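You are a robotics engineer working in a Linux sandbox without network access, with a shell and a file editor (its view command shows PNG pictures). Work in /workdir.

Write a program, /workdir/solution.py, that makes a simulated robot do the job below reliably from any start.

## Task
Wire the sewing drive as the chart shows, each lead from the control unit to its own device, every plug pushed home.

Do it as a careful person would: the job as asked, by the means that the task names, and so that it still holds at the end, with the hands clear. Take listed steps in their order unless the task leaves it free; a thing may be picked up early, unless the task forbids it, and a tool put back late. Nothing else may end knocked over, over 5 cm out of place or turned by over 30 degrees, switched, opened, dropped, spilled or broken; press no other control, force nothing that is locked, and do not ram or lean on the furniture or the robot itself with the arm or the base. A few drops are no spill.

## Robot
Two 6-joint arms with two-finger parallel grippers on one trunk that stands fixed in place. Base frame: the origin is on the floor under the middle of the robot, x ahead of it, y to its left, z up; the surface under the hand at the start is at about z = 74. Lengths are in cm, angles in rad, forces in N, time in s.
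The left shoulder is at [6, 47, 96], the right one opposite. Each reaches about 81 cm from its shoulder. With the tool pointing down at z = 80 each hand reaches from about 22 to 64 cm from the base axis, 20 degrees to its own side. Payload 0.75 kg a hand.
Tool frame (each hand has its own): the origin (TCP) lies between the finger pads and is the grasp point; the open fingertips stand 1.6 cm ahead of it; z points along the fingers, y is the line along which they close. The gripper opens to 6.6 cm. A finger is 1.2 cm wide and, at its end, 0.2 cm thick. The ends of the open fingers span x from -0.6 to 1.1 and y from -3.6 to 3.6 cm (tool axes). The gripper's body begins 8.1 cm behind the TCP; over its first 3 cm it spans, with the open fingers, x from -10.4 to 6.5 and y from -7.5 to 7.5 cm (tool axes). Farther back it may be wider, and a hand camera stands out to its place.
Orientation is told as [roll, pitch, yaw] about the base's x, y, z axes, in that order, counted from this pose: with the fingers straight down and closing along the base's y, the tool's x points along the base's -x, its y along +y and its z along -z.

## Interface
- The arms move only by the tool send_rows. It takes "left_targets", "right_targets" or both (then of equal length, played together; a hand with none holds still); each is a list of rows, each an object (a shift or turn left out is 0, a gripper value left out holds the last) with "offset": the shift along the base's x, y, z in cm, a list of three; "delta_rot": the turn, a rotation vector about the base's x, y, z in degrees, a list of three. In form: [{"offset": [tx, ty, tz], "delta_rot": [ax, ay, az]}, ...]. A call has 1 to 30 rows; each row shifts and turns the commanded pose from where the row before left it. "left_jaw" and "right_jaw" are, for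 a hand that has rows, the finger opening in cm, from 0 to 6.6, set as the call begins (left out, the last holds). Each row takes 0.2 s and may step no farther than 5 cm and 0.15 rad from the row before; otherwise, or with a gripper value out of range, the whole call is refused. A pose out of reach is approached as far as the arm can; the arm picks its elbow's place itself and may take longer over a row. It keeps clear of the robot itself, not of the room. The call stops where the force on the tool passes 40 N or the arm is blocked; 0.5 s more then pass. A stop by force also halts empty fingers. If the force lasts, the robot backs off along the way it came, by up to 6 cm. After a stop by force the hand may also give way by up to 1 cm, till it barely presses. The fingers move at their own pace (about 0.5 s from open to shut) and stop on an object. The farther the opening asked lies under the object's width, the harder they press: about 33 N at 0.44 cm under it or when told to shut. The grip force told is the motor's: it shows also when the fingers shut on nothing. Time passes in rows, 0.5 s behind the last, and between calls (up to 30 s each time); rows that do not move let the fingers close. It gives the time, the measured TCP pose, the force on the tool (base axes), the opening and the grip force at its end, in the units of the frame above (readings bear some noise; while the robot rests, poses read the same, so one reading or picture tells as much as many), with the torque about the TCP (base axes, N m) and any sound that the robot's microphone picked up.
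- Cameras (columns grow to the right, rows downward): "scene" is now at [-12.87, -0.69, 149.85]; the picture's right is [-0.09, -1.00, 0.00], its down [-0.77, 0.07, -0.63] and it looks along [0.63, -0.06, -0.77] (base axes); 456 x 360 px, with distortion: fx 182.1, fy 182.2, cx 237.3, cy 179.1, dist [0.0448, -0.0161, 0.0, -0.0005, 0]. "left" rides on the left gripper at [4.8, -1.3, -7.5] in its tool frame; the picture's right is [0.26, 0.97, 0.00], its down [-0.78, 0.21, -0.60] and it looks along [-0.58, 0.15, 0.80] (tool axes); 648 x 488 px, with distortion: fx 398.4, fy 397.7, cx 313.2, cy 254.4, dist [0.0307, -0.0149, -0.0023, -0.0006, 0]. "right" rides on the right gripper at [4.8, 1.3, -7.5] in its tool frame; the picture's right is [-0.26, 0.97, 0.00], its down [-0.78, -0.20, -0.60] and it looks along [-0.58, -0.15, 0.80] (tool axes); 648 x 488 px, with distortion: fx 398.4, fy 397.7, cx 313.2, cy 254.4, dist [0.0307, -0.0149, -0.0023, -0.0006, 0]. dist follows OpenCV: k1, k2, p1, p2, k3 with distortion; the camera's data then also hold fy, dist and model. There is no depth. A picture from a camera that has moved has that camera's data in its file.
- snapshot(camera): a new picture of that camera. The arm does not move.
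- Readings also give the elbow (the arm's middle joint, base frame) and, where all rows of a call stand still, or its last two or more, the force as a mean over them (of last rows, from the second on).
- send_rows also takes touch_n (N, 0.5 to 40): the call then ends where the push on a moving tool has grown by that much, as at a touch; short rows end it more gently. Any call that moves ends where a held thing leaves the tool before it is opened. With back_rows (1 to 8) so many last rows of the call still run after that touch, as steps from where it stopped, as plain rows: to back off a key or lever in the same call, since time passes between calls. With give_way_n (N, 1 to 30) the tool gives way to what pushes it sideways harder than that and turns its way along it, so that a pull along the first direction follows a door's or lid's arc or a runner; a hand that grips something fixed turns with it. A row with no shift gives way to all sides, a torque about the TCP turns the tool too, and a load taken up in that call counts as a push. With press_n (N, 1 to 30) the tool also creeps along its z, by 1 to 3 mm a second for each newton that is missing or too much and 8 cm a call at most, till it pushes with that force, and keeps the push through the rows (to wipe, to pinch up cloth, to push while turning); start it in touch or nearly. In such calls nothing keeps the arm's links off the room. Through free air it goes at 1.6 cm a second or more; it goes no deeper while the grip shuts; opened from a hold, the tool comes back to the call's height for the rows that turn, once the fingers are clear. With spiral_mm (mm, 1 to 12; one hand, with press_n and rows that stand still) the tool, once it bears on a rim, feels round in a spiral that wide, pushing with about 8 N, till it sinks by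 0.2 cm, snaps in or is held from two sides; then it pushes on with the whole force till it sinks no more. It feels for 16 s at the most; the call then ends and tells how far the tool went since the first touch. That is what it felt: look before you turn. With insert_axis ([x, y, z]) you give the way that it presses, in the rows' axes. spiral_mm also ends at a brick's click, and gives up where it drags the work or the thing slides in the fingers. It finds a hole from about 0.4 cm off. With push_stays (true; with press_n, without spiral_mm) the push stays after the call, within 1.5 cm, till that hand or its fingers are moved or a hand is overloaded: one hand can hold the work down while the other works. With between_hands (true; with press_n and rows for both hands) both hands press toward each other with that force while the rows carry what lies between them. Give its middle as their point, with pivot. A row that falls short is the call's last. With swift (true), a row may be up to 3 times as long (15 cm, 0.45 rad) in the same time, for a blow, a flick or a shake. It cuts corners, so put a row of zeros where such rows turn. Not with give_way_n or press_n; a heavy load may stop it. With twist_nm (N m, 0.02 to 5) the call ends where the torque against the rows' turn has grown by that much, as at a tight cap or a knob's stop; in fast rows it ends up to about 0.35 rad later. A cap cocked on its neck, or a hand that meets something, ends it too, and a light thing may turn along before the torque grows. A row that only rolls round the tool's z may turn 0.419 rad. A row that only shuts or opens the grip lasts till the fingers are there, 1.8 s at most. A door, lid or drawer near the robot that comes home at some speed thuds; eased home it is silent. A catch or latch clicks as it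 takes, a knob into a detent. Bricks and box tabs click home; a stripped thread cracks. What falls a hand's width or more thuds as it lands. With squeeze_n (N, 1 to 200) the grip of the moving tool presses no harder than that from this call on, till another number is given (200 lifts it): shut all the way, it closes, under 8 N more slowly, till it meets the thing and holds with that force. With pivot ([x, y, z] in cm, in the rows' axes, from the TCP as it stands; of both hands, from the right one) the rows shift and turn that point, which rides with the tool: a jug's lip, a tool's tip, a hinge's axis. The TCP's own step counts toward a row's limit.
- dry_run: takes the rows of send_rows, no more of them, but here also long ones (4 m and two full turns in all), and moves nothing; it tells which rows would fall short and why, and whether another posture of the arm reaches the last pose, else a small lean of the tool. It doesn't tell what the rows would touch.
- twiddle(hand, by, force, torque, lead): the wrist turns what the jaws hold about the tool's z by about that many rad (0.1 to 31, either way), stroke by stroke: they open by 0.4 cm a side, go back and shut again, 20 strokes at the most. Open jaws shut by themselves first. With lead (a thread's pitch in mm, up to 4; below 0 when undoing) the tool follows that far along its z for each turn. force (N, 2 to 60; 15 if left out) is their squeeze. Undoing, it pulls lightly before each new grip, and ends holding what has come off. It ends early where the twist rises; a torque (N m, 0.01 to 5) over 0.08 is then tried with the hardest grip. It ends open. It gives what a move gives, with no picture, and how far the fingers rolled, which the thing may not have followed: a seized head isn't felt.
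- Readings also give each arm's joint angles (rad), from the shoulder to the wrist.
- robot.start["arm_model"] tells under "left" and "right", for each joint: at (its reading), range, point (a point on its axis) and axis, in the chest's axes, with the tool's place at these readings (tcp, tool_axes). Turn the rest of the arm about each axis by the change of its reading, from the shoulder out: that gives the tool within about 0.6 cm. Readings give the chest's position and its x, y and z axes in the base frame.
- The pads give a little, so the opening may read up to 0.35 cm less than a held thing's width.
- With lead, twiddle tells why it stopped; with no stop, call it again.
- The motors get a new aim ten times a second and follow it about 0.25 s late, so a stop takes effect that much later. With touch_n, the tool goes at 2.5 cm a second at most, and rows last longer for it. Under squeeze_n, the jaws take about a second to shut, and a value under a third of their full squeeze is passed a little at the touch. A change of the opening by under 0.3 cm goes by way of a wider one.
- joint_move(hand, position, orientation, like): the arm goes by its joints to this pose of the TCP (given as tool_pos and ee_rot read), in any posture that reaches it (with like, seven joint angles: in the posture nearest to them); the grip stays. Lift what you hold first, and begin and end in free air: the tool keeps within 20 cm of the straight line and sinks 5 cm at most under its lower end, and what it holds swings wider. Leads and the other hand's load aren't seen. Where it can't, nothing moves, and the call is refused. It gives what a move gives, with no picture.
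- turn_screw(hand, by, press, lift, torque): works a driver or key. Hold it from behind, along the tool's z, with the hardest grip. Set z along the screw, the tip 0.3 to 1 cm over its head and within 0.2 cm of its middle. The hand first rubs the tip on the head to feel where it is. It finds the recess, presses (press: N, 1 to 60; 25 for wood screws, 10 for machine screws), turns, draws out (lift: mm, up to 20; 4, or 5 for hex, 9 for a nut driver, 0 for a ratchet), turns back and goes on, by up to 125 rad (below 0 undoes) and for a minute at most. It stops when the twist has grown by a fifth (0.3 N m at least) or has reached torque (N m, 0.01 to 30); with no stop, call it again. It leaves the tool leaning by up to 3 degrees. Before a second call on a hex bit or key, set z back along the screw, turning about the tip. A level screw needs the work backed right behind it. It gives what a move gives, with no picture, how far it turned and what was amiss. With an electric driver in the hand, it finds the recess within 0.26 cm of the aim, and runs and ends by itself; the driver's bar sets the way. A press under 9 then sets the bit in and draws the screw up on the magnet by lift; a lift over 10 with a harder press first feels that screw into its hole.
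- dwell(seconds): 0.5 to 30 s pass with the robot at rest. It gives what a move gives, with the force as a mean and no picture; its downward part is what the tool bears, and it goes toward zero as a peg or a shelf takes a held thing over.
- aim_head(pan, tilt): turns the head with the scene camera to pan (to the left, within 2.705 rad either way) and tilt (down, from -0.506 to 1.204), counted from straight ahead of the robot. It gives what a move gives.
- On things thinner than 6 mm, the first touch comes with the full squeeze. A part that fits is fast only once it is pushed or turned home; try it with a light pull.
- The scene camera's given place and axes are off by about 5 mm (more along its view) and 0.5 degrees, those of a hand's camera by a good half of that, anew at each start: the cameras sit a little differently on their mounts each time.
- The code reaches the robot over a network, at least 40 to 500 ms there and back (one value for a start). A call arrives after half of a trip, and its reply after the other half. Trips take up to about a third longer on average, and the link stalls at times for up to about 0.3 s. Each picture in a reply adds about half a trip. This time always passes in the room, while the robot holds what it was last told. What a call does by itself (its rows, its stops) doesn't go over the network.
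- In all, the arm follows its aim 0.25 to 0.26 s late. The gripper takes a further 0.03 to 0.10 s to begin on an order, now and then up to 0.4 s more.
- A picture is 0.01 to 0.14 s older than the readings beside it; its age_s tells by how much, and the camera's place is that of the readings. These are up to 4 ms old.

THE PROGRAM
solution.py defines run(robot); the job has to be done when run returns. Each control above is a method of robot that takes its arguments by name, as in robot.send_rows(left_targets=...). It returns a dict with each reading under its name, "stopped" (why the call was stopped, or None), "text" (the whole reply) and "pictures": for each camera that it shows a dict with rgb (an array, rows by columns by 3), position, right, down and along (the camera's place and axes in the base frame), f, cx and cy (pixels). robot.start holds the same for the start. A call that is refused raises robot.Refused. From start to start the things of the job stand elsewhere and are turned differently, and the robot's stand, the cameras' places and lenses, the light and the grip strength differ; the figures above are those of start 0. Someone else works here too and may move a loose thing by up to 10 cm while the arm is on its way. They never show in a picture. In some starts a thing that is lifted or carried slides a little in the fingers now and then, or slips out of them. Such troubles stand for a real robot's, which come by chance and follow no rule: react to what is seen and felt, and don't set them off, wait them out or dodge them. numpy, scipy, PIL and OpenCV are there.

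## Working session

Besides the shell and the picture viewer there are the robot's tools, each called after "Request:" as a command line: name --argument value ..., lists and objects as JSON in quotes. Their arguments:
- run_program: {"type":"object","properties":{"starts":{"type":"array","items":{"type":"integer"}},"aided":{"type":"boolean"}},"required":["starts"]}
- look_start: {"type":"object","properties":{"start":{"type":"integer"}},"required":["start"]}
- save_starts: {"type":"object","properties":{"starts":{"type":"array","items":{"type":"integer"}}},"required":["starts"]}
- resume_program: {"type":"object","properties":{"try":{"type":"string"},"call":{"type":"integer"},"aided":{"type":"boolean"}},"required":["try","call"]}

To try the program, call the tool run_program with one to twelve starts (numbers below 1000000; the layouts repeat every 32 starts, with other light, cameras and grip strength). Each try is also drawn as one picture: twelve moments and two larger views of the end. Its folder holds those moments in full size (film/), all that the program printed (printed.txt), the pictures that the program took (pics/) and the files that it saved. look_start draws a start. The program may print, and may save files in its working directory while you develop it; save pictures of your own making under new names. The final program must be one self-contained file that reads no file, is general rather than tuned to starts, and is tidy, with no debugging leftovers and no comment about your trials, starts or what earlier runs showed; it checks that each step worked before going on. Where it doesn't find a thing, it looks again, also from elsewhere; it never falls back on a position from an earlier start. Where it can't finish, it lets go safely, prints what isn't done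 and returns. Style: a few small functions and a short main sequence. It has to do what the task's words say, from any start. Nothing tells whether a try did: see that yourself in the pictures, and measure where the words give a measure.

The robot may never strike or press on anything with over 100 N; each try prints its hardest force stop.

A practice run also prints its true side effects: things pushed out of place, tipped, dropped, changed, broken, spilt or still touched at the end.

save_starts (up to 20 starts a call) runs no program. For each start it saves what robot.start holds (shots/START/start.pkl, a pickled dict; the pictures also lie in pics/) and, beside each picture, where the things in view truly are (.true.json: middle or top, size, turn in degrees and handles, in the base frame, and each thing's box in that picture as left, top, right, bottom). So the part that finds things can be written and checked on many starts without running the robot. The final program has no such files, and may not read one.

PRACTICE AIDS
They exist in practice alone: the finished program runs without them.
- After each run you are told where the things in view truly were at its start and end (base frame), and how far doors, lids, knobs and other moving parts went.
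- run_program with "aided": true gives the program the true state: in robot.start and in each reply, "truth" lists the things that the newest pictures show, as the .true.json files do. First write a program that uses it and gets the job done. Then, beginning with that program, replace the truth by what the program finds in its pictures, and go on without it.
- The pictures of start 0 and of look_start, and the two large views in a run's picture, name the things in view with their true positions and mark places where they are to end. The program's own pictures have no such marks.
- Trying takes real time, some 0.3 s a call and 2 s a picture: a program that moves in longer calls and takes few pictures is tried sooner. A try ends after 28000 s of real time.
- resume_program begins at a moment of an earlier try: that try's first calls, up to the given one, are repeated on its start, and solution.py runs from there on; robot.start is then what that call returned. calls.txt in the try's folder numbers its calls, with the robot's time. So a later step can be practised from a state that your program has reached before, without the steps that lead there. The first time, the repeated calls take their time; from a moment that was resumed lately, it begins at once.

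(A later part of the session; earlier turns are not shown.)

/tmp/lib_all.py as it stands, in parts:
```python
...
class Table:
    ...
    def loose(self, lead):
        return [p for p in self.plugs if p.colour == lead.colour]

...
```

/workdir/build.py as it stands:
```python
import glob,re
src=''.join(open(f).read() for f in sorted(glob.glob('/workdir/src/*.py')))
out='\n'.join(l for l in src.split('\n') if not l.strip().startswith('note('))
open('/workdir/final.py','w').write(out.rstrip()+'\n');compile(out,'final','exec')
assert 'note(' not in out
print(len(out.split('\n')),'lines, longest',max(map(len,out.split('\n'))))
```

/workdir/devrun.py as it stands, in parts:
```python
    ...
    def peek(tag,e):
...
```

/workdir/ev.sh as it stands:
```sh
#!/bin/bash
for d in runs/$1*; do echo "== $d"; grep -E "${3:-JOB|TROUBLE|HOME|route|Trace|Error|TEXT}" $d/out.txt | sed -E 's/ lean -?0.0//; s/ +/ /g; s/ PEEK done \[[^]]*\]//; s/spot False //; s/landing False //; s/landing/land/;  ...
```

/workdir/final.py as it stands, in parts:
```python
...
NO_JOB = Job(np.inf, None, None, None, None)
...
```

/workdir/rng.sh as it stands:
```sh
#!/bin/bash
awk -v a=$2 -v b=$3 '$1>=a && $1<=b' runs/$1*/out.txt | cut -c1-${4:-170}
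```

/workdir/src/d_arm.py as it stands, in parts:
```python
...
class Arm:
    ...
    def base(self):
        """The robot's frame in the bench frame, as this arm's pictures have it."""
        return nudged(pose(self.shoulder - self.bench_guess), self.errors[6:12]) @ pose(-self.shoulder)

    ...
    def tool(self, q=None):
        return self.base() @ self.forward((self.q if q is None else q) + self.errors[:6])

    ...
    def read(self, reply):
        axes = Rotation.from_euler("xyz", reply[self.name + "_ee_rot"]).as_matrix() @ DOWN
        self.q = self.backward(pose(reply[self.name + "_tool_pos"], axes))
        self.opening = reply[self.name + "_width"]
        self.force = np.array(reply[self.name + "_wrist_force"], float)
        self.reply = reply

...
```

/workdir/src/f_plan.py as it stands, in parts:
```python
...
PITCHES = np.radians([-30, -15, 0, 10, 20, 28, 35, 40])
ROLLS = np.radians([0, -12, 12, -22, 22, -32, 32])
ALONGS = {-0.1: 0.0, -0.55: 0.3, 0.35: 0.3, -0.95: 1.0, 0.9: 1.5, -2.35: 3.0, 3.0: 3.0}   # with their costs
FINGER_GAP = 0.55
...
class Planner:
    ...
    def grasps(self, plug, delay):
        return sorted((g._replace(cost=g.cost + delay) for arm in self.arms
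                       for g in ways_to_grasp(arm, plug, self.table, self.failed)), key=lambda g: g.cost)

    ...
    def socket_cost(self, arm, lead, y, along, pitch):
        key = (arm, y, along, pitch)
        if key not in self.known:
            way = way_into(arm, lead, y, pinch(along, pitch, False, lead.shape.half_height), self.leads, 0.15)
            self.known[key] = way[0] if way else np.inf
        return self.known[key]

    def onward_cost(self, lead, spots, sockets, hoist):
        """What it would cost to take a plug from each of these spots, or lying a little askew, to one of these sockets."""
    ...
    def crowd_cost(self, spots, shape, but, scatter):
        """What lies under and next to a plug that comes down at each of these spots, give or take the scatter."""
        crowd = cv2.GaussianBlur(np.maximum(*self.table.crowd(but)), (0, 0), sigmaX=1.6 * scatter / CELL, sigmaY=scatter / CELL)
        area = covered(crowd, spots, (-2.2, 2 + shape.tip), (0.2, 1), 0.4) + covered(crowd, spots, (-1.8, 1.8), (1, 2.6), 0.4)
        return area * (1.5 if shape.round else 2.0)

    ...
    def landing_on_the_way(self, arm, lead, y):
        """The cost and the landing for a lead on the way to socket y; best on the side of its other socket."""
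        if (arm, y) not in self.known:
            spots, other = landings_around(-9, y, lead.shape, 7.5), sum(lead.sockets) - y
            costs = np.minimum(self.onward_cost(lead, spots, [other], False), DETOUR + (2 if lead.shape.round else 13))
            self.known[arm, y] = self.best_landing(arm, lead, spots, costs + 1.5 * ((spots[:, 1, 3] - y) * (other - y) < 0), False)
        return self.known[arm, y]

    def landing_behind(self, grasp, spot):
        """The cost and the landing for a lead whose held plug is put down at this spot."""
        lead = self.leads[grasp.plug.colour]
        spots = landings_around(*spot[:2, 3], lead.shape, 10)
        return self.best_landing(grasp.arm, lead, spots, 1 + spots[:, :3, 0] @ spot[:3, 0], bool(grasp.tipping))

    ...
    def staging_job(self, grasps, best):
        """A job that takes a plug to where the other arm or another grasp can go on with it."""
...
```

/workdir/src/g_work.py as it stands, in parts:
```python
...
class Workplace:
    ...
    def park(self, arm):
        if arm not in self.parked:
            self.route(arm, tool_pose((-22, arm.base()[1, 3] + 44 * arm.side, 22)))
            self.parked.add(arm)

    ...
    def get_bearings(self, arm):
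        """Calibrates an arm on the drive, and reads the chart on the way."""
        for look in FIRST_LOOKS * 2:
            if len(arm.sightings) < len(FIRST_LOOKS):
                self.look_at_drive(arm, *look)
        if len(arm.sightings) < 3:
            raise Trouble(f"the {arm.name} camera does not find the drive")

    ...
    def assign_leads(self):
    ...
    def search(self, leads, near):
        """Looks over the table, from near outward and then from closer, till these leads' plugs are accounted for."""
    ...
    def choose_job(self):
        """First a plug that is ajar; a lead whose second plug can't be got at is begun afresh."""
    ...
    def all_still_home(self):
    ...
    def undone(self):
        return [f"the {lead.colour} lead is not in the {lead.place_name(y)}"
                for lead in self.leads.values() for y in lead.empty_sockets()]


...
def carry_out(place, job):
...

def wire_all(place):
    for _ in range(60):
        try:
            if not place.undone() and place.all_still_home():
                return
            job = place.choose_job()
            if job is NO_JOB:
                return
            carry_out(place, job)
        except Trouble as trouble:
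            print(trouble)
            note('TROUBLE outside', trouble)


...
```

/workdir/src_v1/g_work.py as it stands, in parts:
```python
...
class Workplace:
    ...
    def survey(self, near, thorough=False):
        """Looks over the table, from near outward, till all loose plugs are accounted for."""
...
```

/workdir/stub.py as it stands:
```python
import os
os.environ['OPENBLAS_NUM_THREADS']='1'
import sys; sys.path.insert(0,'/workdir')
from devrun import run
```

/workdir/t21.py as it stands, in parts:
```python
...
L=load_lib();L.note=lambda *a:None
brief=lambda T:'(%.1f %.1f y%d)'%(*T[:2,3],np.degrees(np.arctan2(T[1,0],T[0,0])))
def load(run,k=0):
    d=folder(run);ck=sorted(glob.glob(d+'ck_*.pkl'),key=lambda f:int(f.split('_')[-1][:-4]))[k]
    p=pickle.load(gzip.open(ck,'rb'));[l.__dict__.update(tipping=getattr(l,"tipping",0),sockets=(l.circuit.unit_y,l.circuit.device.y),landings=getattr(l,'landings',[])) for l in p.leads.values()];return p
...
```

```bash
cd /workdir && sed -i 's/0.35: 0.3, -0.95/0.35: 0.8, -0.95/' src/f_plan.py && cat > t42.py <<'E'
from t21 import *
p=load(sys.argv[1]);P=p.planner;lead=p.leads[sys.argv[2]];P.known={}
print(p.arms[0].base()[:3,3],[(q.colour[0],brief(q.pose)) for q in p.table.plugs])
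for a in p.arms:
    for y in lead.sockets:
        c,l=P.landing_on_the_way(a,lead,y);print(a.name,y,'socket',[round(float(P.socket_cost(a,lead,y,-.55,pt)),1) for pt in L.PITCHES[2:]],'land %.1f'%c,l is not None and brief(l))
for plug in p.table.loose(lead):
    gs=P.grasps(plug,0);j=P.staging_job(gs,L.NO_JOB);print(brief(plug.pose),'staging',j.cost,j.spot is not None and (j.grasp.cost,brief(j.spot),brief(j.landing),P.landing_behind(j.grasp,j.spot)[0],P.onward_cost(lead,j.spot[None],lead.sockets,True),P.crowd_cost(j.spot[None],lead.shape,lead,.4)))
E
python t42.py 022_start8 blue; python t21.py 022_start8 022_start2
```

```text
[-51.92  -3.11 -74.18] [('y', '(-6.4 -20.7 y-60)'), ('y', '(-9.6 -22.8 y-60)'), ('r', '(-10.5 -9.6 y80)'), ('r', '(-14.1 -9.3 y80)'), ('b', '(-6.4 12.0 y-90)'), ('b', '(-2.2 14.1 y-100)'), ('g', '(-13.3 43.8 y100)'), ('g', '(-10.0 48.0 y109)'), ('w', '(-24.0 13.1 y109)'), ('w', '(-20.2 14.1 y109)')]
left 0.0 socket [inf, inf, 4.0, 2.4, 1.7, 1.6] land 21.5 (-17.0 26.0 y107)
left -20.0 socket [inf, inf, inf, inf, inf, inf] land 2.5 (-12.0 12.0 y66)
right 0.0 socket [inf, inf, inf, inf, inf, inf] land 1.7 (-10.0 -32.0 y-91)
right -20.0 socket [0.6, 0.0, 0.3, 1.1, 1.3, 1.3] land 21.5 (-12.0 -48.0 y-67)
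(-6.4 12.0 y-90) staging 30.5034655840387 (np.float64(0.07640122440170119), '(-12.0 -1.1 y29)', '(-14.5 22.0 y96)', np.float64(1.4080363507776297), array([22.21]), array([0.08], dtype=float32))
(-2.2 14.1 y-100) staging 32.200395760868105 (np.float64(1.6582006122008508), '(-12.0 -1.1 y29)', '(-14.5 22.0 y96)', np.float64(1.4080363507776297), array([22.21]), array([0.08], dtype=float32))
022_start8 base [-51.92  -3.11 -74.18]
  6s r white 35.3 g33.8 a-0.6 p40 (-24.0 13.1 y109) to -8.4 land (-14.5 -40.0 y-71)
  0s r white 0.7 g0.1 a-0.1 p28 (-14.5 -40.0 y-71) to -39.5
  8s r yellow 33.9 g24.5 a-0.1 p20 (-6.4 -20.7 y-60) spot (-15.0 -3.1 y-30) land (-17.0 -36.0 y-93)
  3s l yellow 21.0 g20.2 a-0.1 p20 (-15.0 -3.1 y-30) to 8.4 land (-17.0 28.0 y83)
  0s l yellow 0.6 g0.1 a-0.1 p20 (-17.0 28.0 y83) to 37.0
  4s l green 27.8 g14.6 a-0.1 p20 (-13.3 43.8 y100) spot (-15.0 4.9 y59) land (-17.0 38.0 y93)
  2s r green 14.4 g10.6 a-0.1 p28 (-15.0 4.9 y59) to -4.2 land (-19.0 -36.0 y-78)
  0s r green 0.3 g0.1 a-0.1 p20 (-19.0 -36.0 y-78) to -30.5
  3s r red 32.2 g22.1 a0.9 p28 (-10.5 -9.6 y80) spot (-16.5 -3.1 y-30) land (-17.0 -34.0 y-90)
  2s l red 16.1 g15.1 a-0.1 p10 (-16.5 -3.1 y-30) to 22.5 land (-14.5 2.0 y-105)
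  0s l red 0.7 g0.3 a-0.1 p35 (-14.5 2.0 y-105) to 4.2
  1s l blue 32.1 g6.1 a-0.1 p28 (-6.4 12.0 y-90) to 0.0 land (-10.0 28.0 y92)
  0s l blue 8.9 g0.1 a-0.1 p20 (-10.0 28.0 y92) spot (-18.0 -7.1 y180)
  0s r blue 0.3 g0.3 a-0.1 p10 (-18.0 -7.1 y180) to -20.0
none []
022_start2 base [-51.56  -3.28 -73.78]
  4s l red 27.6 g18.4 a-0.1 p28 (-10.6 -9.1 y109) spot (-12.0 8.7 y-120) land (-12.0 42.0 y61)
  4s r white 15.8 g14.2 a-0.1 p28 (-21.4 7.1 y100) to -39.5 land (-14.5 -6.0 y99)
  0s r white 1.0 g0.1 a-0.1 p20 (-14.5 -6.0 y99) to -8.4
  4s l green 16.8 g4.1 a-0.1 p20 (-18.9 38.3 y70) spot (-18.0 6.7 y59) land (-17.0 40.0 y88)
  1s r green 3.5 g0.1 a-0.1 p28 (-18.0 6.7 y59) to -4.2 land (-17.0 -36.0 y-75)
  0s r green 0.3 g0.1 a-0.1 p20 (-17.0 -36.0 y-75) to -30.5
  2s l red 17.6 g16.4 a-0.1 p10 (-12.0 42.0 y61) to 22.5 land (-14.5 2.0 y-105)
  0s l red 0.9 g0.3 a-0.1 p35 (-14.5 2.0 y-105) to 4.2
  4s r yellow 29.1 g19.1 a3.0 p20 (-9.9 -37.8 y-90) spot (-18.0 -5.3 y-90) land (-17.0 -38.0 y-88)
  2s l yellow 13.0 g12.1 a-0.1 p20 (-18.0 -5.3 y-90) to 8.4 land (-12.0 42.0 y95)
  0s l yellow 0.6 g0.1 a-0.1 p20 (-12.0 42.0 y95) to 37.0
  1s l blue 31.3 g5.0 a-0.1 p28 (-5.5 15.3 y-69) to 0.0 land (-10.0 28.0 y92)
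  0s l blue 8.9 g0.1 a-0.1 p20 (-10.0 28.0 y92) spot (-18.0 -7.3 y180)
  0s r blue 0.3 g0.3 a-0.1 p10 (-18.0 -7.3 y180) to -20.0
none []
```

```bash
cd /workdir && cat > e54.py <<'E'
from ed import sub
s=open('/workdir/src/g_work.py').read();i=s.index('def wire_all')
s=s[:i]+'''def survey(place):
    """Finds the drive, reads the chart and looks for the leads."""
    for arm in place.arms:
        place.get_bearings(arm)
    place.assign_leads()
    place.search(place.leads.values(), place.arms[1].tool()[:3, 3])
    return True


def do_next_job(place):
    """True once there is nothing more that can be done."""
    if not place.undone() and place.all_still_home():
        return True
    job = place.choose_job()
    return job is NO_JOB or carry_out(place, job)


def clear_hands(place):
    for arm in place.arms:
        place.park(arm)
    return True


def persist(step, place, times):
    """Repeats a step till it tells that it is through."""
    for _ in range(times):
        try:
            if step(place):
                return True
        except Trouble as trouble:
            print(trouble)
            note('TROUBLE outside', trouble)
    return False


def run(robot):
    cv2.setNumThreads(1)
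    place = Workplace(robot)
    if persist(survey, place, 3):
        persist(do_next_job, place, 70)
    persist(clear_hands, place, 3)
    note(peek('end', None))
    print("\\n".join(place.undone()) or ("all plugs are home" if place.leads else "nothing is wired"))
'''
open('/workdir/src/g_work.py','w').write(s)
E
python e54.py && python build.py && cp stub.py solution.py
```

```text
1700 lines, longest 133
```

Request:
run_program --starts '[2,8,13,14,15,0,6,10]' --aided true

```text
start 2: the program ran to its end; ended at 1350 s after 737 calls; force stops 0; side effects: none; picture: runs/026_start2/film.png
truly, at the start (base frame, cm): yellow lead middle [45.7, -22.1, 74.3]; yellow plug middle [42.6, -35.7, 74.7], turned 175.0 degrees; yellow plug middle [46.4, -36.0, 74.7], turned 175.0 degrees; red lead middle [45.3, -17.8, 74.5]; red plug middle [41.8, -6.1, 74.7], turned 23.0 degrees; red plug middle [45.3, -4.6, 74.7], turned 23.0 degrees; blue lead middle [40.3, 29.5, 74.3]; blue plug middle [43.5, 16.7, 74.7], turned -158.0 degrees; blue plug middle [47.0, 18.2, 74.7], turned -158.0 degrees; green lead middle [27.8, 29.7, 74.3]; green plug middle [30.4, 43.4, 74.7], turned -18.0 degrees; green plug middle [34.0, 42.2, 74.7], turned -18.0 degrees; white lead middle [35.7, -2.1, 74.3]; white plug middle [31.1, 10.0, 74.7], turned 13.0 degrees; white plug middle [34.8, 10.8, 74.7], turned 13.0 degrees; wiring chart middle [69.9, -1.5, 87.3], turned -90.0 degrees
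truly, at the end (base frame, cm): yellow lead middle [44.0, 23.8, 76.1]; yellow plug middle [51.9, 40.0, 77.2], turned -90.0 degrees; yellow plug middle [52.0, 11.4, 77.2], turned -90.0 degrees; red lead middle [46.7, 15.6, 76.3]; red plug middle [50.9, 7.2, 77.1], turned 90.0 degrees; red plug middle [50.8, 25.4, 77.2], turned 91.0 degrees; blue lead middle [40.2, -7.4, 75.9]; blue plug middle [51.1, 3.0, 77.2], turned -91.0 degrees; blue plug middle [51.1, -16.9, 77.2], turned -92.0 degrees; green lead middle [40.1, -13.9, 75.9]; green plug middle [51.9, -27.5, 77.2], turned 90.0 degrees; green plug middle [51.9, -1.2, 77.2], turned 90.0 degrees; white lead middle [43.9, -21.0, 75.3]; white plug middle [50.9, -5.4, 77.2], turned 91.0 degrees; white plug middle [50.9, -36.4, 77.2], turned 88.0 degrees
the white plug sits too awkwardly in the fingers
the red plug sits too awkwardly in the fingers
all plugs are home

start 8: the program ran to its end; ended at 1292 s after 736 calls; force stops 1, the hardest at 40 N; side effects: none; picture: runs/026_start8/film.png
truly, at the start (base frame, cm): yellow lead middle [41.8, -12.0, 74.8]; yellow plug middle [43.5, -20.6, 74.7], turned -146.0 degrees; yellow plug middle [46.6, -18.5, 74.7], turned -146.0 degrees; red lead middle [38.7, -19.1, 74.3]; red plug middle [38.3, -6.2, 74.7], turned -7.0 degrees; red plug middle [42.0, -6.5, 74.7], turned -6.0 degrees; blue lead middle [48.0, 28.8, 74.3]; blue plug middle [46.1, 14.9, 74.7], turned 180.0 degrees; blue plug middle [50.3, 17.0, 74.7], turned 171.0 degrees; green lead middle [45.7, 37.2, 74.5]; green plug middle [39.0, 47.7, 74.7], turned 10.0 degrees; green plug middle [42.1, 52.0, 74.7], turned 20.0 degrees; white lead middle [33.9, 4.1, 74.3]; white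 plug middle [28.7, 15.9, 74.7], turned 16.0 degrees; white plug middle [32.3, 17.0, 74.7], turned 16.0 degrees; wiring chart middle [69.9, -1.5, 87.3], turned -90.0 degrees
truly, at the end (base frame, cm): yellow lead middle [42.8, 23.8, 77.6]; yellow plug middle [51.9, 40.0, 77.2], turned 91.0 degrees; yellow plug middle [51.9, 11.4, 77.2], turned -90.0 degrees; red lead middle [42.6, 16.2, 77.9]; red plug middle [50.8, 7.3, 77.2], turned -92.0 degrees; red plug middle [50.8, 25.3, 77.2], turned 95.0 degrees; blue lead middle [44.2, -8.8, 77.0]; blue plug middle [51.1, 3.0, 77.2], turned -90.0 degrees; blue plug middle [51.1, -17.0, 77.2], turned 90.0 degrees; green lead middle [42.5, -15.0, 77.1]; green plug middle [51.9, -1.2, 77.2], turned 90.0 degrees; green plug middle [51.9, -27.5, 77.2], turned -90.0 degrees; white lead middle [41.4, -20.9, 75.3]; white plug middle [50.9, -5.4, 77.3], turned -89.0 degrees; white plug middle [50.9, -36.5, 77.2], turned -91.0 degrees
the left arm fell short: stopped in row 13 (left hand): the force on the tool passed its limit at 40 N (the readings are from after the stop); the commanded pose is now the measured one
the fingers did not close squarely on the blue plug alone
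the right arm fell short: out of reach
all plugs are home

start 13: the program ran to its end; ended at 1270 s after 694 calls; force stops 0; side effects: none; picture: runs/026_start13/film.png
truly, at the start (base frame, cm): yellow lead middle [36.8, -17.1, 75.8]; yellow plug middle [32.8, -29.3, 74.7], turned 164.0 degrees; yellow plug middle [36.4, -30.3, 74.7], turned 164.0 degrees; red lead middle [32.6, -17.0, 74.3]; red plug middle [36.8, -4.7, 74.7], turned -27.0 degrees; red plug middle [40.2, -6.5, 74.7], turned -27.0 degrees; blue lead middle [31.0, 29.6, 74.3]; blue plug middle [37.5, 18.2, 74.7], turned -142.0 degrees; blue plug middle [40.5, 20.5, 74.7], turned -142.0 degrees; green lead middle [35.8, 38.2, 74.3]; green plug middle [28.2, 49.9, 74.7], turned 26.0 degrees; green plug middle [31.6, 51.5, 74.7], turned 25.0 degrees; white lead middle [33.8, -3.9, 74.4]; white plug middle [33.0, 7.5, 74.7], turned 21.0 degrees; white plug middle [36.6, 8.9, 74.7], turned 21.0 degrees; wiring chart middle [64.9, -1.5, 87.3], turned -90.0 degrees
truly, at the end (base frame, cm): yellow lead middle [40.3, 26.0, 76.0]; yellow plug middle [47.0, 11.4, 77.2], turned 98.0 degrees; yellow plug middle [46.9, 40.0, 77.2], turned 90.0 degrees; red lead middle [36.3, 19.3, 77.4]; red plug middle [45.9, 25.5, 77.2], turned -90.0 degrees; red plug middle [45.8, 7.2, 77.2], turned 90.0 degrees; blue lead middle [34.5, -5.6, 75.8]; blue plug middle [46.1, 3.0, 77.2], turned 91.0 degrees; blue plug middle [46.1, -17.0, 77.2], turned 90.0 degrees; green lead middle [35.4, -13.5, 75.7]; green plug middle [46.9, -1.2, 77.2], turned -88.0 degrees; green plug middle [46.9, -27.5, 77.2], turned -90.0 degrees; white lead middle [36.4, -20.7, 75.6]; white plug middle [46.0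, -5.4, 77.2], turned -89.0 degrees; white plug middle [45.9, -36.4, 77.2], turned -91.0 degrees
the fingers did not close squarely on the blue plug alone
the blue plug sits too awkwardly in the fingers
all plugs are home

start 14: the program ran to its end; ended at 1465 s after 808 calls; force stops 2, the hardest at 40 N; side effects: none; picture: runs/026_start14/film.png
truly, at the start (base frame, cm): yellow lead middle [39.5, -35.4, 74.3]; yellow plug middle [36.4, -49.0, 74.7], turned 175.0 degrees; yellow plug middle [40.2, -49.3, 74.7], turned 175.0 degrees; red lead middle [25.9, -39.8, 74.3]; red plug middle [24.4, -27.0, 74.7], turned -2.0 degrees; red plug middle [28.2, -27.1, 74.7], turned -2.0 degrees; blue lead middle [37.0, 24.2, 74.3]; blue plug middle [35.9, 11.1, 74.7], turned -176.0 degrees; blue plug middle [39.7, 11.3, 74.7], turned -176.0 degrees; green lead middle [25.6, 12.8, 74.3]; green plug middle [25.8, 26.7, 74.7], turned -8.0 degrees; green plug middle [29.5, 26.1, 74.7], turned -8.0 degrees; white lead middle [37.0, -15.4, 74.3]; white plug middle [32.4, -3.3, 74.7], turned 12.0 degrees; white plug middle [36.2, -2.5, 74.7], turned 12.0 degrees; wiring chart middle [65.1, -10.6, 87.3], turned -89.0 degrees
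truly, at the end (base frame, cm): yellow lead middle [38.7, 16.1, 75.2]; yellow plug middle [46.9, 30.0, 77.2], turned 90.0 degrees; yellow plug middle [46.8, 1.4, 77.2], turned -90.0 degrees; red lead middle [34.7, 6.6, 75.6]; red plug middle [45.8, 15.5, 77.2], turned -90.0 degrees; red plug middle [45.8, -2.8, 77.2], turned 92.0 degrees; blue lead middle [38.6, -20.4, 76.7]; blue plug middle [46.1, -27.0, 77.2], turned -90.0 degrees; blue plug middle [46.1, -7.0, 77.1], turned 90.0 degrees; green lead middle [37.2, -24.6, 75.6]; green plug middle [47.0, -37.5, 77.2], turned -90.0 degrees; green plug middle [47.0, -11.2, 77.2], turned -90.0 degrees; white lead middle [37.5, -31.5, 76.2]; white plug middle [45.9, -15.4, 77.1], turned 91.0 degrees; white plug middle [45.8, -46.5, 77.3], turned -93.0 degrees
the green plug does not come out of its socket
the red plug is not seen between the fingers as it should be
the fingers did not close squarely on the red plug alone
all plugs are home

start 15: the program ran to its end; ended at 3390 s after 1415 calls; force stops 0; side effects: none; picture: runs/026_start15/film.png
truly, at the start (base frame, cm): yellow lead middle [36.5, -34.5, 74.3]; yellow plug middle [38.5, -48.4, 74.7], turned -163.0 degrees; yellow plug middle [42.1, -47.2, 74.7], turned -168.0 degrees; red lead middle [39.7, -34.6, 74.3]; red plug middle [39.1, -21.8, 74.7], turned -6.0 degrees; red plug middle [41.6, -21.8, 74.7], turned -1.0 degrees; blue lead middle [34.6, 11.8, 74.3]; blue plug middle [28.0, 0.7, 74.7], turned 163.0 degrees; blue plug middle [31.5, -1.3, 74.7], turned 156.0 degrees; green lead middle [35.8, 14.4, 74.5]; green plug middle [33.0, 28.7, 74.7], turned 1.0 degrees; green plug middle [39.8, 27.8, 74.7], turned -1.0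 degrees; white lead middle [30.1, -20.3, 74.3]; white plug middle [33.1, -7.7, 74.7], turned -21.0 degrees; white plug middle [36.6, -9.1, 74.7], turned -21.0 degrees; wiring chart middle [64.9, -16.5, 87.3], turned -90.0 degrees
truly, at the end (base frame, cm): yellow lead middle [40.9, 11.1, 76.3]; yellow plug middle [47.0, -3.6, 77.2], turned -90.0 degrees; yellow plug middle [46.9, 25.0, 77.2], turned -90.0 degrees; red lead middle [36.1, -2.6, 75.5]; red plug middle [45.9, -7.8, 77.2], turned 90.0 degrees; red plug middle [33.8, 2.5, 75.6], turned -165.0 degrees; blue lead middle [34.4, -21.3, 75.4]; blue plug middle [46.1, -12.0, 77.1], turned 91.0 degrees; blue plug middle [46.0, -32.0, 77.2], turned -90.0 degrees; green lead middle [37.1, -29.2, 76.4]; green plug middle [47.0, -42.5, 77.2], turned 90.0 degrees; green plug middle [46.8, -16.2, 77.2], turned -90.0 degrees; white lead middle [37.3, -35.4, 76.7]; white plug middle [46.0, -20.4, 77.3], turned -90.0 degrees; white plug middle [45.9, -51.5, 77.3], turned 92.0 degrees
the right arm fell short: out of reach
the right arm fell short: something holds it back
the right arm fell short: out of reach
the red plug is no longer where it was seen
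the right arm fell short: out of reach
the red lead is not in the motor socket of the device

start 0: the program ran to its end; ended at 1258 s after 614 calls; force stops 0; side effects: none; picture: runs/026_start0/film.png
truly, at the start (base frame, cm): yellow lead middle [39.9, -23.1, 74.3]; yellow plug middle [36.1, -36.6, 74.7], turned 172.0 degrees; yellow plug middle [39.9, -37.1, 74.7], turned 172.0 degrees; red lead middle [32.7, -40.9, 74.3]; red plug middle [25.5, -30.2, 74.7], turned 26.0 degrees; red plug middle [28.9, -28.5, 74.7], turned 25.0 degrees; blue lead middle [45.7, 16.1, 74.3]; blue plug middle [42.0, 4.8, 74.7], turned 147.0 degrees; blue plug middle [45.2, 2.8, 74.7], turned 147.0 degrees; green lead middle [32.2, 25.0, 74.3]; green plug middle [28.0, 38.3, 74.7], turned 10.0 degrees; green plug middle [31.8, 39.0, 74.7], turned 10.0 degrees; white lead middle [31.1, -18.2, 74.3]; white plug middle [37.5, -7.0, 74.7], turned -38.0 degrees; white plug middle [40.5, -9.3, 74.7], turned -38.0 degrees; wiring chart middle [64.9, -11.5, 87.3], turned -90.0 degrees
truly, at the end (base frame, cm): yellow lead middle [38.6, 15.8, 75.5]; yellow plug middle [46.9, 30.0, 77.2], turned -90.0 degrees; red lead middle [34.2, 6.0, 75.1]; red plug middle [45.9, 15.5, 77.2], turned -90.0 degrees; red plug middle [45.9, -2.8, 77.2], turned -89.0 degrees; blue lead middle [39.8, -19.7, 76.1]; blue plug middle [46.0, -27.0, 77.3], turned -90.0 degrees; blue plug middle [46.1, -7.0, 77.2], turned 91.0 degrees; green lead middle [37.0, -24.6, 76.4]; green plug middle [46.9, -37.5, 77.2], turned -89.0 degrees; white lead middle [37.0, -30.6, 75.9]; white plug middle [45.9, -46.5, 77.2], turned -90.0 degrees
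the green plug sits too awkwardly in the fingers
all plugs are home

start 6: the program ran to its end; ended at 1324 s after 644 calls; force stops 0; side effects: none; picture: runs/026_start6/film.png
truly, at the start (base frame, cm): yellow lead middle [47.8, -17.6, 74.4]; yellow plug middle [44.4, -31.0, 74.7], turned 177.0 degrees; yellow plug middle [48.1, -31.7, 74.7], turned 178.0 degrees; red lead middle [33.8, -40.5, 74.3]; red plug middle [32.3, -27.6, 74.7], turned -1.0 degrees; red plug middle [36.1, -27.7, 74.7], turned -1.0 degrees; blue lead middle [41.5, 30.8, 74.3]; blue plug middle [39.9, 17.8, 74.7], turned -179.0 degrees; blue plug middle [43.7, 17.9, 74.7], turned -179.0 degrees; green lead middle [26.9, 12.1, 74.2]; green plug middle [28.7, 25.9, 74.7], turned -15.0 degrees; green plug middle [32.4, 24.9, 74.7], turned -15.0 degrees; white lead middle [43.5, -14.2, 74.3]; white plug middle [38.8, -2.0, 74.7], turned 13.0 degrees; white plug middle [42.2, -1.6, 74.7], turned 13.0 degrees
truly, at the end (base frame, cm): yellow lead middle [40.8, 20.9, 76.4]; yellow plug middle [52.0, 35.0, 77.2], turned 90.0 degrees; yellow plug middle [51.9, 6.4, 77.2], turned -82.0 degrees; red lead middle [43.2, 13.9, 75.6]; red plug middle [50.9, 2.2, 77.2], turned -90.0 degrees; red plug middle [50.9, 20.5, 77.1], turned -91.0 degrees; blue lead middle [41.1, -13.0, 77.1]; blue plug middle [51.0, -2.1, 77.2], turned -88.0 degrees; blue plug middle [51.1, -22.0, 77.2], turned 90.0 degrees; green lead middle [40.3, -17.8, 75.7]; green plug middle [51.9, -32.5, 77.2], turned 90.0 degrees; green plug middle [51.8, -6.2, 77.2], turned 141.0 degrees; white lead middle [41.1, -26.3, 76.0]; white plug middle [50.8, -10.4, 77.2], turned 3.0 degrees; white plug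 middle [50.9, -41.4, 77.2], turned -92.0 degrees
all plugs are home

start 10: the program ran to its end; ended at 1226 s after 645 calls; force stops 0; side effects: none; picture: runs/026_start10/film.png
truly, at the start (base frame, cm): yellow lead middle [47.6, -15.1, 74.3]; yellow plug middle [42.5, -27.9, 74.7], turned 162.0 degrees; yellow plug middle [46.1, -29.1, 74.7], turned 162.0 degrees; red lead middle [37.7, -40.1, 74.3]; red plug middle [33.5, -27.9, 74.7], turned 11.0 degrees; red plug middle [37.2, -27.2, 74.7], turned 10.0 degrees; blue lead middle [35.5, 25.7, 74.3]; blue plug middle [34.9, 12.3, 74.7], turned -175.0 degrees; blue plug middle [38.5, 13.1, 74.7], turned -169.0 degrees; green lead middle [36.8, 26.3, 74.4]; green plug middle [30.5, 39.7, 74.8], turned 19.0 degrees; green plug middle [34.5, 39.0, 74.8], turned 21.0 degrees; white lead middle [37.8, -4.9, 74.3]; white plug middle [43.6, 6.7, 74.7], turned -35.0 degrees; white plug middle [46.7, 4.5, 74.7], turned -35.0 degrees
truly, at the end (base frame, cm): yellow lead middle [40.9, 21.2, 76.8]; yellow plug middle [51.9, 35.0, 77.2], turned 90.0 degrees; yellow plug middle [51.9, 6.4, 77.2], turned 174.0 degrees; red lead middle [40.8, 13.7, 75.9]; red plug middle [50.9, 2.2, 77.2], turned -91.0 degrees; red plug middle [50.9, 20.5, 77.2], turned -91.0 degrees; blue lead middle [40.2, -12.0, 77.5]; blue plug middle [51.1, -2.0, 77.1], turned 91.0 degrees; blue plug middle [51.0, -22.0, 77.2], turned -90.0 degrees; green lead middle [40.5, -17.5, 76.1]; green plug middle [51.9, -6.2, 77.2], turned -90.0 degrees; white lead middle [41.3, -26.0, 75.3]; white plug middle [50.9, -10.4, 77.2], turned -89.0 degrees; white plug middle [50.9, -41.5, 77.1], turned -92.0 degrees
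all plugs are home
```

```bash
cd /workdir; ./ev.sh 026_start15 165
```

```text
== runs/026_start15
37 JOB right yellow cost 25.0 grasp 13.6 -0.10 pitch 28 from (-9.3 -35.5 y -69) land (-17.0 -24.0 y -75) to 8.40
90 HOME yellow 8.40 y(-0.5 8.4 3.2 y0 t90) y(-9.7 -28.8 0.7 y120 t90)
94 JOB right yellow cost 12.7 grasp 3.2 -0.55 pitch 20 crossed from (-10.2 -28.0 y -60) spot (-16.5 4.4 y -90) to None
109 JOB left yellow cost 0.3 grasp 0.1 -0.10 pitch 20 from (-17.5 3.3 y -90) to 37.00
124 JOB left yellow cost 0.3 grasp 0.1 -0.10 pitch 20 from (-17.5 3.5 y -100) to 37.00
169 HOME yellow 37.00 y(-0.5 8.4 3.2 y0 t90) y(-0.6 37.0 3.2 y1 t90)
172 JOB right blue cost 22.4 grasp 22.1 -0.55 pitch 0 from (-14.7 10.4 y -100) land (-17.0 8.0 y 105) to -20.00
211 HOME blue -20.00 b(-18.4 9.0 0.7 y-103 t90) b(-1.5 -19.9 3.2 y0 t89)
213 JOB right blue cost 0.3 grasp 0.3 -0.10 pitch 10 from (-18.4 8.9 y 80) to 0.00
246 HOME blue 0.00 b(-1.4 0.0 3.2 y-180 t90) b(-1.5 -20.0 3.2 y0 t90)
250 JOB right white cost 28.4 grasp 20.5 -2.35 pitch 10 from (-12.0 2.9 y 59) spot (-12.0 2.2 y 119) land (-17.0 -30.0 y -70) to None
276 JOB right white cost 14.6 grasp 13.9 -0.10 pitch 10 from (-8.7 2.6 y 50) land (-14.5 -40.0 y -99) to -8.40
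316 HOME white -8.40 w(-1.5 -8.4 3.2 y0 t90) w(-15.4 -37.5 0.7 y91 t90)
318 JOB right white cost 0.6 grasp 0.1 -0.10 pitch 20 from (-15.4 -37.5 y -90) to -39.50
351 HOME white -39.50 w(-1.5 -8.4 3.2 y0 t90) w(-1.6 -39.6 3.3 y-177 t88)
358 JOB left green cost 28.6 grasp 19.1 -0.10 pitch 20 from (-7.5 38.1 y 80) spot (-12.0 18.3 y 59) land (-14.5 40.0 y 96) to None
382 JOB right green cost 17.0 grasp 16.1 -0.10 pitch 20 from (-10.6 17.4 y 70) land (-17.0 -36.0 y -104) to -4.20
436 HOME green -4.20 g(-19.0 -30.2 0.7 y84 t90) g(-0.7 -4.2 3.2 y-1 t89)
438 JOB right green cost 0.6 grasp 0.1 -0.10 pitch 20 from (-19.0 -29.2 y -100) to -30.50
479 HOME green -30.50 g(-0.5 -30.5 3.2 y-180 t90) g(-0.7 -4.2 3.2 y-1 t90)
481 JOB right red cost 39.8 grasp 7.4 -2.35 pitch 20 from (-2.7 -11.8 y 70) spot (-12.0 6.2 y -59) land (-17.0 -26.0 y -70) to None
488 route 18 0.26
506 JOB left red cost 22.6 grasp 1.1 -0.10 pitch 20 from (-11.2 6.9 y -60) land (-14.5 44.0 y 104) to 22.50
508 TROUBLE replan rolled
511 JOB right red cost 15.1 grasp 3.1 -0.10 pitch 10 lean 0.4 tip 0.8 from (-11.3 7.1 1.2 yaw -54) roll -56 spot (-11.3 7.1 y -54) to None
520 TEXT right hand out of reach, approached as far as the arm can: row 12 (row 12: joint 6 at its end (1 is at the shoulder); short by 1.0 cm and 0.017 rad)
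520 TROUBLE short: out of reach
531 JOB left red cost 24.2 grasp 2.7 -0.10 pitch 20 from (-17.2 12.5 y 40) land (-14.5 44.0 y 104) to 22.50
533 TROUBLE replan rolled
535 JOB right red cost 19.4 grasp 7.4 -0.10 pitch 10 lean 0.3 tip 0.8 from (-17.2 12.5 1.2 yaw 38) roll -62 spot (-17.2 12.5 y 38) to None
552 JOB left red cost 26.0 grasp 4.5 -0.10 pitch 10 from (-17.8 12.0 y 40) land (-14.5 44.0 y 104) to 22.50
554 TROUBLE replan rolled
556 JOB right red cost 21.0 grasp 9.0 -0.10 pitch 10 lean 0.3 tip 0.8 from (-17.9 12.0 1.2 yaw 38) roll -61 spot (-17.9 12.0 y 38) to None
573 JOB left red cost 27.6 grasp 6.1 -0.10 pitch 10 from (-18.7 11.4 y 40) land (-14.5 44.0 y 104) to 22.50
575 TROUBLE replan rolled
579 JOB right red cost 22.6 grasp 10.6 -0.10 pitch 10 lean 0.3 tip 0.8 from (-18.7 11.4 1.2 yaw 39) roll -61 spot (-18.7 11.4 y 39) to None
595 JOB left red cost 29.8 grasp 8.3 -0.10 pitch 10 from (-19.2 11.0 y 40) land (-14.5 44.0 y 104) to 22.50
597 TROUBLE replan rolled
602 JOB right red cost 24.3 grasp 12.3 -0.10 pitch 10 lean 0.3 tip 0.8 from (-19.2 10.9 1.2 yaw 38) roll -60 spot (-19.2 10.9 y 38) to None
619 JOB left red cost 32.4 grasp 10.0 -0.55 pitch 0 from (-19.8 10.4 y 40) land (-14.5 44.0 y 104) to 22.50
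621 TROUBLE replan rolled
624 JOB right red cost 26.0 grasp 14.0 -0.10 pitch 10 lean 0.3 tip 0.8 from (-19.8 10.3 1.2 yaw 38) roll -60 spot (-19.8 10.3 y 38) to None
641 JOB left red cost 33.9 grasp 11.6 -0.55 pitch 0 from (-20.4 9.8 y 40) land (-14.5 44.0 y 104) to 22.50
643 TROUBLE replan rolled
646 JOB right red cost 27.5 grasp 15.5 -0.10 pitch 10 lean 0.3 tip 0.8 from (-20.3 9.8 1.2 yaw 39) roll -60 spot (-20.3 9.8 y 39) to None
662 JOB left red cost 36.8 grasp 14.4 -0.55 pitch 0 from (-21.0 9.2 y 40) land (-14.5 44.0 y 104) to 22.50
664 TROUBLE replan rolled
667 JOB right red cost 29.1 grasp 17.1 -0.10 pitch 10 lean 0.3 tip 0.8 from (-21.0 9.3 1.2 yaw 41) roll -61 spot (-21.0 9.3 y 41) to None
685 JOB left red cost 39.6 grasp 17.2 -0.55 pitch 0 from (-21.6 8.6 y 40) land (-14.5 44.0 y 104) to 22.50
687 TROUBLE replan rolled
690 JOB right red cost 30.7 grasp 18.7 -0.10 pitch 10 lean 0.3 tip 0.8 from (-21.6 8.7 1.2 yaw 43) roll -60 spot (-21.6 8.7 y 43) to None
706 JOB left red cost 75.1 grasp 15.5 -0.10 pitch 20 back from (-22.2 8.1 y 50) spot (-18.0 14.1 y -120) land (-14.5 34.0 y 80) to None
708 TROUBLE replan rolled
711 JOB right red cost 32.7 grasp 20.7 -0.10 pitch 0 lean 0.3 tip 0.8 from (-22.3 8.2 1.2 yaw 45) roll -62 spot (-22.3 8.2 y 45) to None
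727 JOB left red cost 80.5 grasp 17.7 -0.55 pitch 28 back from (-22.6 8.3 y 50) spot (-18.0 14.1 y -120) land (-14.5 34.0 y 80) to None
730 TROUBLE replan rolled
733 JOB right red cost 34.7 grasp 22.7 -0.55 pitch -14 lean 0.2 tip 0.8 from (-22.7 8.2 1.2 yaw 46) roll -65 spot (-22.7 8.2 y 46) to None
749 JOB left red cost 84.8 grasp 18.7 -0.10 pitch 28 back from (-22.5 8.6 y 50) spot (-16.5 16.1 y -120) land (-14.5 36.0 y 84) to None
752 TROUBLE replan rolled
755 JOB right red cost 36.5 grasp 24.5 -0.55 pitch -14 lean 0.3 tip 0.8 from (-22.6 8.6 1.2 yaw 45) roll -63 spot (-22.6 8.6 y 45) to None
771 JOB left red cost 89.7 grasp 20.3 -0.10 pitch 28 back from (-23.1 8.4 y 50) spot (-16.5 16.1 y -120) land (-14.5 36.0 y 84) to None
774 TROUBLE replan rolled
777 JOB right red cost 37.6 grasp 25.6 -0.10 pitch -14 lean 0.3 tip 0.8 from (-23.3 8.4 1.2 yaw 44) roll -62 spot (-23.3 8.4 y 44) to None
793 JOB left red cost 95.3 grasp 22.1 -0.10 pitch 35 back from (-24.1 7.8 y 50) spot (-16.5 16.1 y 29) land (-12.0 36.0 y 105) to None
796 TROUBLE replan rolled
799 JOB right red cost 39.3 grasp 27.3 -0.10 pitch -14 lean 0.3 tip 0.8 from (-24.3 7.8 1.2 yaw 45) roll -61 spot (-24.3 7.8 y 45) to None
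815 JOB left red cost 100.2 grasp 23.8 -0.10 pitch 40 back from (-24.7 7.5 y 50) spot (-16.5 16.1 y 29) land (-12.0 36.0 y 105) to None
818 TROUBLE replan rolled
821 JOB right red cost 41.4 grasp 29.4 -0.10 pitch -14 lean 0.3 tip 0.8 from (-24.8 7.5 1.2 yaw 46) roll -61 spot (-24.8 7.5 y 46) to None
837 JOB left red cost 106.3 grasp 26.7 -0.10 pitch 40 back from (-25.6 7.1 y 50) spot (-16.5 16.1 y 29) land (-12.0 36.0 y 105) to None
840 TROUBLE replan rolled
843 JOB right red cost 45.1 grasp 33.1 -0.10 pitch -14 lean 0.3 tip 0.8 from (-25.8 7.0 1.2 yaw 49) roll -61 spot (-25.8 7.0 y 49) to None
859 JOB left red cost 111.4 grasp 28.6 -0.10 pitch 40 back from (-25.8 7.2 y 50) spot (-16.5 16.1 y 29) land (-12.0 36.0 y 105) to None
862 TROUBLE replan rolled
865 JOB right red cost 47.9 grasp 35.9 0.90 pitch -14 lean 0.2 tip 0.8 from (-25.9 7.4 1.2 yaw 49) roll -64 spot (-25.9 7.4 y 49) to None
882 JOB right red cost 116.1 grasp 28.3 -0.10 pitch 20 tip -0.8 from (-17.5 -24.9 1.0 yaw -90) roll -90 spot (-18.0 12.1 y -150) land (-14.5 -8.0 y -80) to None
912 JOB left red cost 51.0 grasp 29.5 -0.10 pitch 10 from (-18.9 9.5 y -50) land (-14.5 44.0 y 104) to 22.50
951 HOME red 22.50 r(-1.6 22.5 3.2 y0 t91) r(-18.1 40.6 1.1 y-152 t90)
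955 JOB left red cost 8.8 grasp 0.1 -0.10 pitch 20 back from (-18.1 40.7 y 29) spot (-18.0 8.1 y 180) to None
958 TROUBLE replan rolled
963 JOB left red cost 10.5 grasp 0.6 -0.10 pitch 10 lean 0.1 tip 0.8 from (-18.1 40.6 1.2 yaw 28) roll -74 spot (-18.0 8.1 y 180) to None
986 JOB right red cost 11.2 grasp 0.1 -0.10 pitch 20 tip -0.8 from (-18.7 4.2 1.0 yaw 119) roll -90 spot (-15.0 -7.9 y -59) to None
1003 JOB right red cost 15.2 grasp 2.3 -0.10 pitch 10 tip 0.8 crossed from (-14.1 -5.4 1.0 yaw 80) roll -90 spot (-12.0 -5.9 y -59) to None
1014 TROUBLE short: something holds it back
1022 JOB left red cost 30.0 grasp 5.9 -0.10 pitch 20 from (-1.5 22.5 3.2 yaw 0) land (-19.0 40.0 y 91) to 22.50
1035 TEXT heard: pop
1068 HOME red 22.50 r(-1.6 22.5 3.1 y0 t92) r(-20.7 23.3 1.0 y51 t90)
1072 JOB left red cost 11.1 grasp 2.7 0.90 pitch 20 back from (-20.7 23.3 y 29) spot (-16.5 8.1 y 180) to None
1074 TROUBLE replan rolled
1080 JOB left red cost 14.4 grasp 4.1 0.90 pitch 0 tip -0.8 from (-20.7 23.3 1.0 yaw 26) roll 89 spot (-16.5 2.1 y -30) to None
1096 JOB right red cost 11.2 grasp 0.2 -0.10 pitch 20 tip 0.8 from (-15.9 3.5 1.0 yaw 10) roll -90 spot (-9.0 4.1 y -59) to None
1112 JOB right red cost 3.5 grasp 1.6 -0.55 pitch 0 from (-7.3 2.0 y 119) to 4.20
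1114 TROUBLE replan rolled
1116 JOB left red cost 26.0 grasp 1.3 -0.10 pitch 20 from (-1.5 22.5 3.2 yaw 0) land (-10.0 48.0 y 63) to 22.50
1134 TEXT heard: pop
1167 HOME red 22.50 r(-1.6 22.5 3.1 y0 t92) r(-10.1 41.1 0.7 y22 t90)
1172 JOB left red cost 8.8 grasp 0.1 -0.10 pitch 28 from (-10.2 41.1 y 20) spot (-9.0 4.0 y -59) to None
1188 JOB right red cost 3.8 grasp 3.8 -0.95 pitch 20 from (-9.0 5.3 y -40) to 4.20
1221 HOME red 4.20 r(-1.6 22.5 3.2 y1 t90) r(-1.6 4.2 3.2 y0 t90)
1222 TEXT heard: pop
1247 JOB right red cost 3.2 grasp 3.2 -0.10 pitch 20 crossed from (-7.0 7.1 y 59) to 4.20
1249 TROUBLE replan rolled
1251 JOB right red cost 14.0 grasp 4.8 -0.10 pitch 20 tip -0.8 crossed from (-7.5 7.1 1.1 yaw 70) roll 83 spot (-15.0 -8.0 y -59) to None
1260 TEXT heard: pop
1266 JOB right red cost 11.4 grasp 0.3 -0.10 pitch 10 tip 0.8 from (-15.1 -8.5 1.0 yaw -19) roll -90 spot (-15.0 -10.0 y -59) to None
1275 TEXT right hand out of reach, approached as far as the arm can: row 19 (row 19: joint 6 at its end (1 is at the shoulder); short by 1.0 cm and 0.017 rad)
1275 TROUBLE short: out of reach
1282 JOB left red cost 33.4 grasp 6.4 -0.10 pitch 20 from (-1.5 22.5 3.2 yaw 0) land (-19.0 40.0 y 91) to 22.50
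1286 TROUBLE the red plug is no longer where it was seen
1301 JOB left red cost 28.4 grasp 16.4 0.90 pitch 20 back lean -0.2 tip -0.8 from (-4.9 10.7 1.0 yaw 90) roll -90 spot (-4.9 10.7 0.6 yaw 90) to None
1314 TEXT right hand out of reach, approached as far as the arm can: row 28 (row 28: joint 5 at its end (1 is at the shoulder); short by 0.7 cm and 0.0 rad)
1314 TROUBLE outside short: out of reach
1314 route 18 0.14
1320 JOB right red cost 41.6 grasp 15.5 -0.10 pitch 20 crossed from (-6.0 12.0 y 59) land (-19.0 -16.0 y -87) to 4.20
1322 TROUBLE replan rolled
1328 JOB right red cost 51.1 grasp 9.2 -0.55 pitch 20 tip 0.8 from (-15.4 -7.2 1.0 yaw -19) roll -90 spot (-15.0 -7.9 y 29) land (-17.0 -36.0 y -94) to None
1351 JOB right red cost 32.6 grasp 6.6 -0.10 pitch 20 from (-18.4 -27.6 y -60) land (-19.0 -16.0 y -87) to 4.20
1392 HOME red 4.20 r(-1.6 4.2 3.2 y-179 t90) r(-20.0 -15.4 1.0 y118 t90)
1397 JOB right red cost 9.3 grasp 0.7 -0.10 pitch 0 back tip -0.8 from (-20.1 -15.4 1.0 yaw -149) roll -90 spot (-18.0 16.1 y 180) to None
```

```bash
cd /workdir && ./rng.sh 026_start15 1212 1247 150 | grep -v "plugs \[" | cut -c1-150 | head -40; ls runs/026_start15/peeks | tr '\n' ' '; grep -n -E "^(1219|1220|1221|1222|1223)\b" runs/026_start15/calls.txt | cut -c1-200
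```

```text
1212   push 4.29 [-0.5   0.03  0.01 -0.11  0.3   0.05] [-15.6 -10.7   5. ] None False
1213   push 6.29 [-0.46  0.04 -0.01  0.    0.24  0.01] [-14.6  -7.6   5.4] None False
1214   push 7.76 [-0.38  0.03 -0.01 -0.23 -0.09  0.22] [-18.   -9.8   4.4] None False
1215   push 8.07 [-0.37  0.03 -0.02 -0.23 -0.09  0.22] [-23.6 -15.9   3.9] None False
1216   push 10.32 [ 0.04 -0.   -0.05 -0.3  -0.66  0.73] [-25.2 -14.6   3.2] None True
1220    look right True (-2.9 4.2 8.9 yaw -179) jump [-0.01  0.01 -0.01  0.02  0.04  0.01] rt 3285
1220 home fit red 4.20 0.78 [-0.05  0.03  0.06  0.92 -0.37 -0.23] vs truth [0.   0.03 0.06] pitch -0.4 yaw -0.2
1221 HOME red 4.20 PEEK done [ 1.  2. -7.] r(-1.6 22.5 3.2 y1 t90) r(-1.6 4.2 3.2 y0 t90)
1222    TEXT heard: pop
1223    look right True (-12.6 -37.1 14.0 yaw 179) jump [ 0.04 -0.01 -0.05  0.11 -0.   -0.  ] rt 3294
1223 home fit white -39.50 0.65 [ 0.12 -0.07 -0.13 -8.28 -0.06  2.  ] vs truth [-0.25  0.08 -0.22] pitch -1.9 yaw -0.0
1225    look right True (-8.1 -28.8 13.9 yaw -179) jump [-0.   -0.02 -0.02  0.05  0.06  0.04] rt 3297
1225 home fit green -30.50 0.91 [ 0.09 -0.01 -0.07  4.77 -1.06  0.12] vs truth [ 1.91  0.01 -0.07] pitch -1.1 yaw -0.1
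1227    look right True (-1.9 -18.5 13.9 yaw 179) jump [ 0.01 -0.   -0.01  0.04 -0.03 -0.07] rt 3301
1227 home fit blue -20.00 0.96 [-0.13 -0.01 -0.05 -3.1  -0.48  0.12] vs truth [ 0.02 -0.01 -0.05] pitch -0.5 yaw 0.1
1229    look right True (-2.2 -6.6 14.0 yaw 179) jump [ 0.06  0.01  0.01  0.14 -0.01 -0.05] rt 3305
1229 home fit white -8.40 0.96 [ 0.03 -0.01 -0.01 -2.07  0.69  0.06] vs truth [-0.   -0.01 -0.11] pitch 2.7 yaw 0.0
1229 home fit green -4.20 0.76 [-0.16 -0.03 -0.02 -0.27 -0.53 -0.83] vs truth [ 0.04 -0.03 -0.02] pitch -0.5 yaw -0.8
1231    look right True (-4.6 1.8 14.0 yaw -179) jump [ 0.06  0.03 -0.03  0.01 -0.05 -0.06] rt 3308
1231 home fit blue 0.00 0.86 [-0.03  0.02  0.02 -0.16  0.22  0.44] vs truth [ 0.28 -0.02  0.02] pitch 1.2 yaw 0.6
1231 home fit red 4.20 0.00 [-0. -0.  0.  0.  0.  0.] vs truth [0.53 6.6  2.1 ] pitch -0.0 yaw 53.8
1233    look right True (-4.4 1.9 13.9 yaw 179) jump [ 0.08  0.03 -0.03 -0.09 -0.04 -0.23] rt 3311
1233 home fit red 4.20 0.00 [-0. -0. -0.  0.  0.  0.] vs truth [0.53 6.6  2.1 ] pitch 0.0 yaw 53.8
1235    look right True (-5.0 -0.4 14.0 yaw -151) jump [-0.01  0.04 -0.03  0.02  0.04  0.05] rt 3314
1235 home fit red 4.20 0.00 [-0. -0.  0.  0.  0.  0.] vs truth [0.53 6.6  2.1 ] pitch 0.0 yaw 53.8
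1237    look right True (-4.0 3.1 14.1 yaw 162) jump [ 0.06  0.06 -0.02  0.1  -0.09 -0.27] rt 3317
1237 home fit red 4.20 0.00 [-0.  0. -0.  0.  0.  0.] vs truth [0.53 6.6  2.1 ] pitch -0.0 yaw 53.8
1237 CHECKPOINT cpu 325
1240    look left False (-15.4 53.0 20.4 yaw -179) jump [-0.04 -0.03  0.04  0.01  0.09  0.03] rt 3323
1242    look left True (-15.2 36.2 20.8 yaw -179) jump [-0.   -0.07 -0.02  0.02 -0.06  0.04] rt 3326
1244    look left False (-15.0 18.1 20.7 yaw -179) jump [ 0.   -0.01  0.08 -0.07 -0.06  0.06] rt 3329
1247    look right True (-14.9 5.4 20.2 yaw 179) jump [ 0.01  0.01 -0.01  0.15  0.12 -0.02] rt 3337
1247 JOB right red cost 3.2 grasp 3.2 -0.10 pitch 20  lean 0.0  crossed from (-7.0 7.1 0.7 yaw 59)  spot False landing False to 4.20
0048_up.png 0052_on.png 0090_done.png 0169_done.png 0182_up.png 0186_on.png 0211_done.png 0246_done.png 0260_up.png 0265_on.png 0286_up.png 0291_on.png 0316_done.png 0351_done.png 0367_up.png 0371_on.png 0392_up.png 0397_on.png 0436_done.png 0479_done.png 0491_up.png 0494_on.png 0893_up.png 0897_on.png 0921_up.png 0926_on.png 0951_done.png 1039_up.png 1043_on.png 1068_done.png 1138_up.png 1141_on.png 1167_done.png 1221_done.png 1338_up.png 1342_on.png 1362_up.png 1366_on.png 1392_done.png 1415_end.png 1219:1219 2900.1 s send_rows
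1220:1220 2900.3 s snapshot
1221:1221 2901.4 s snapshot
1222:1222 2908.5 s send_rows
1223:1223 2908.8 s snapshot
```

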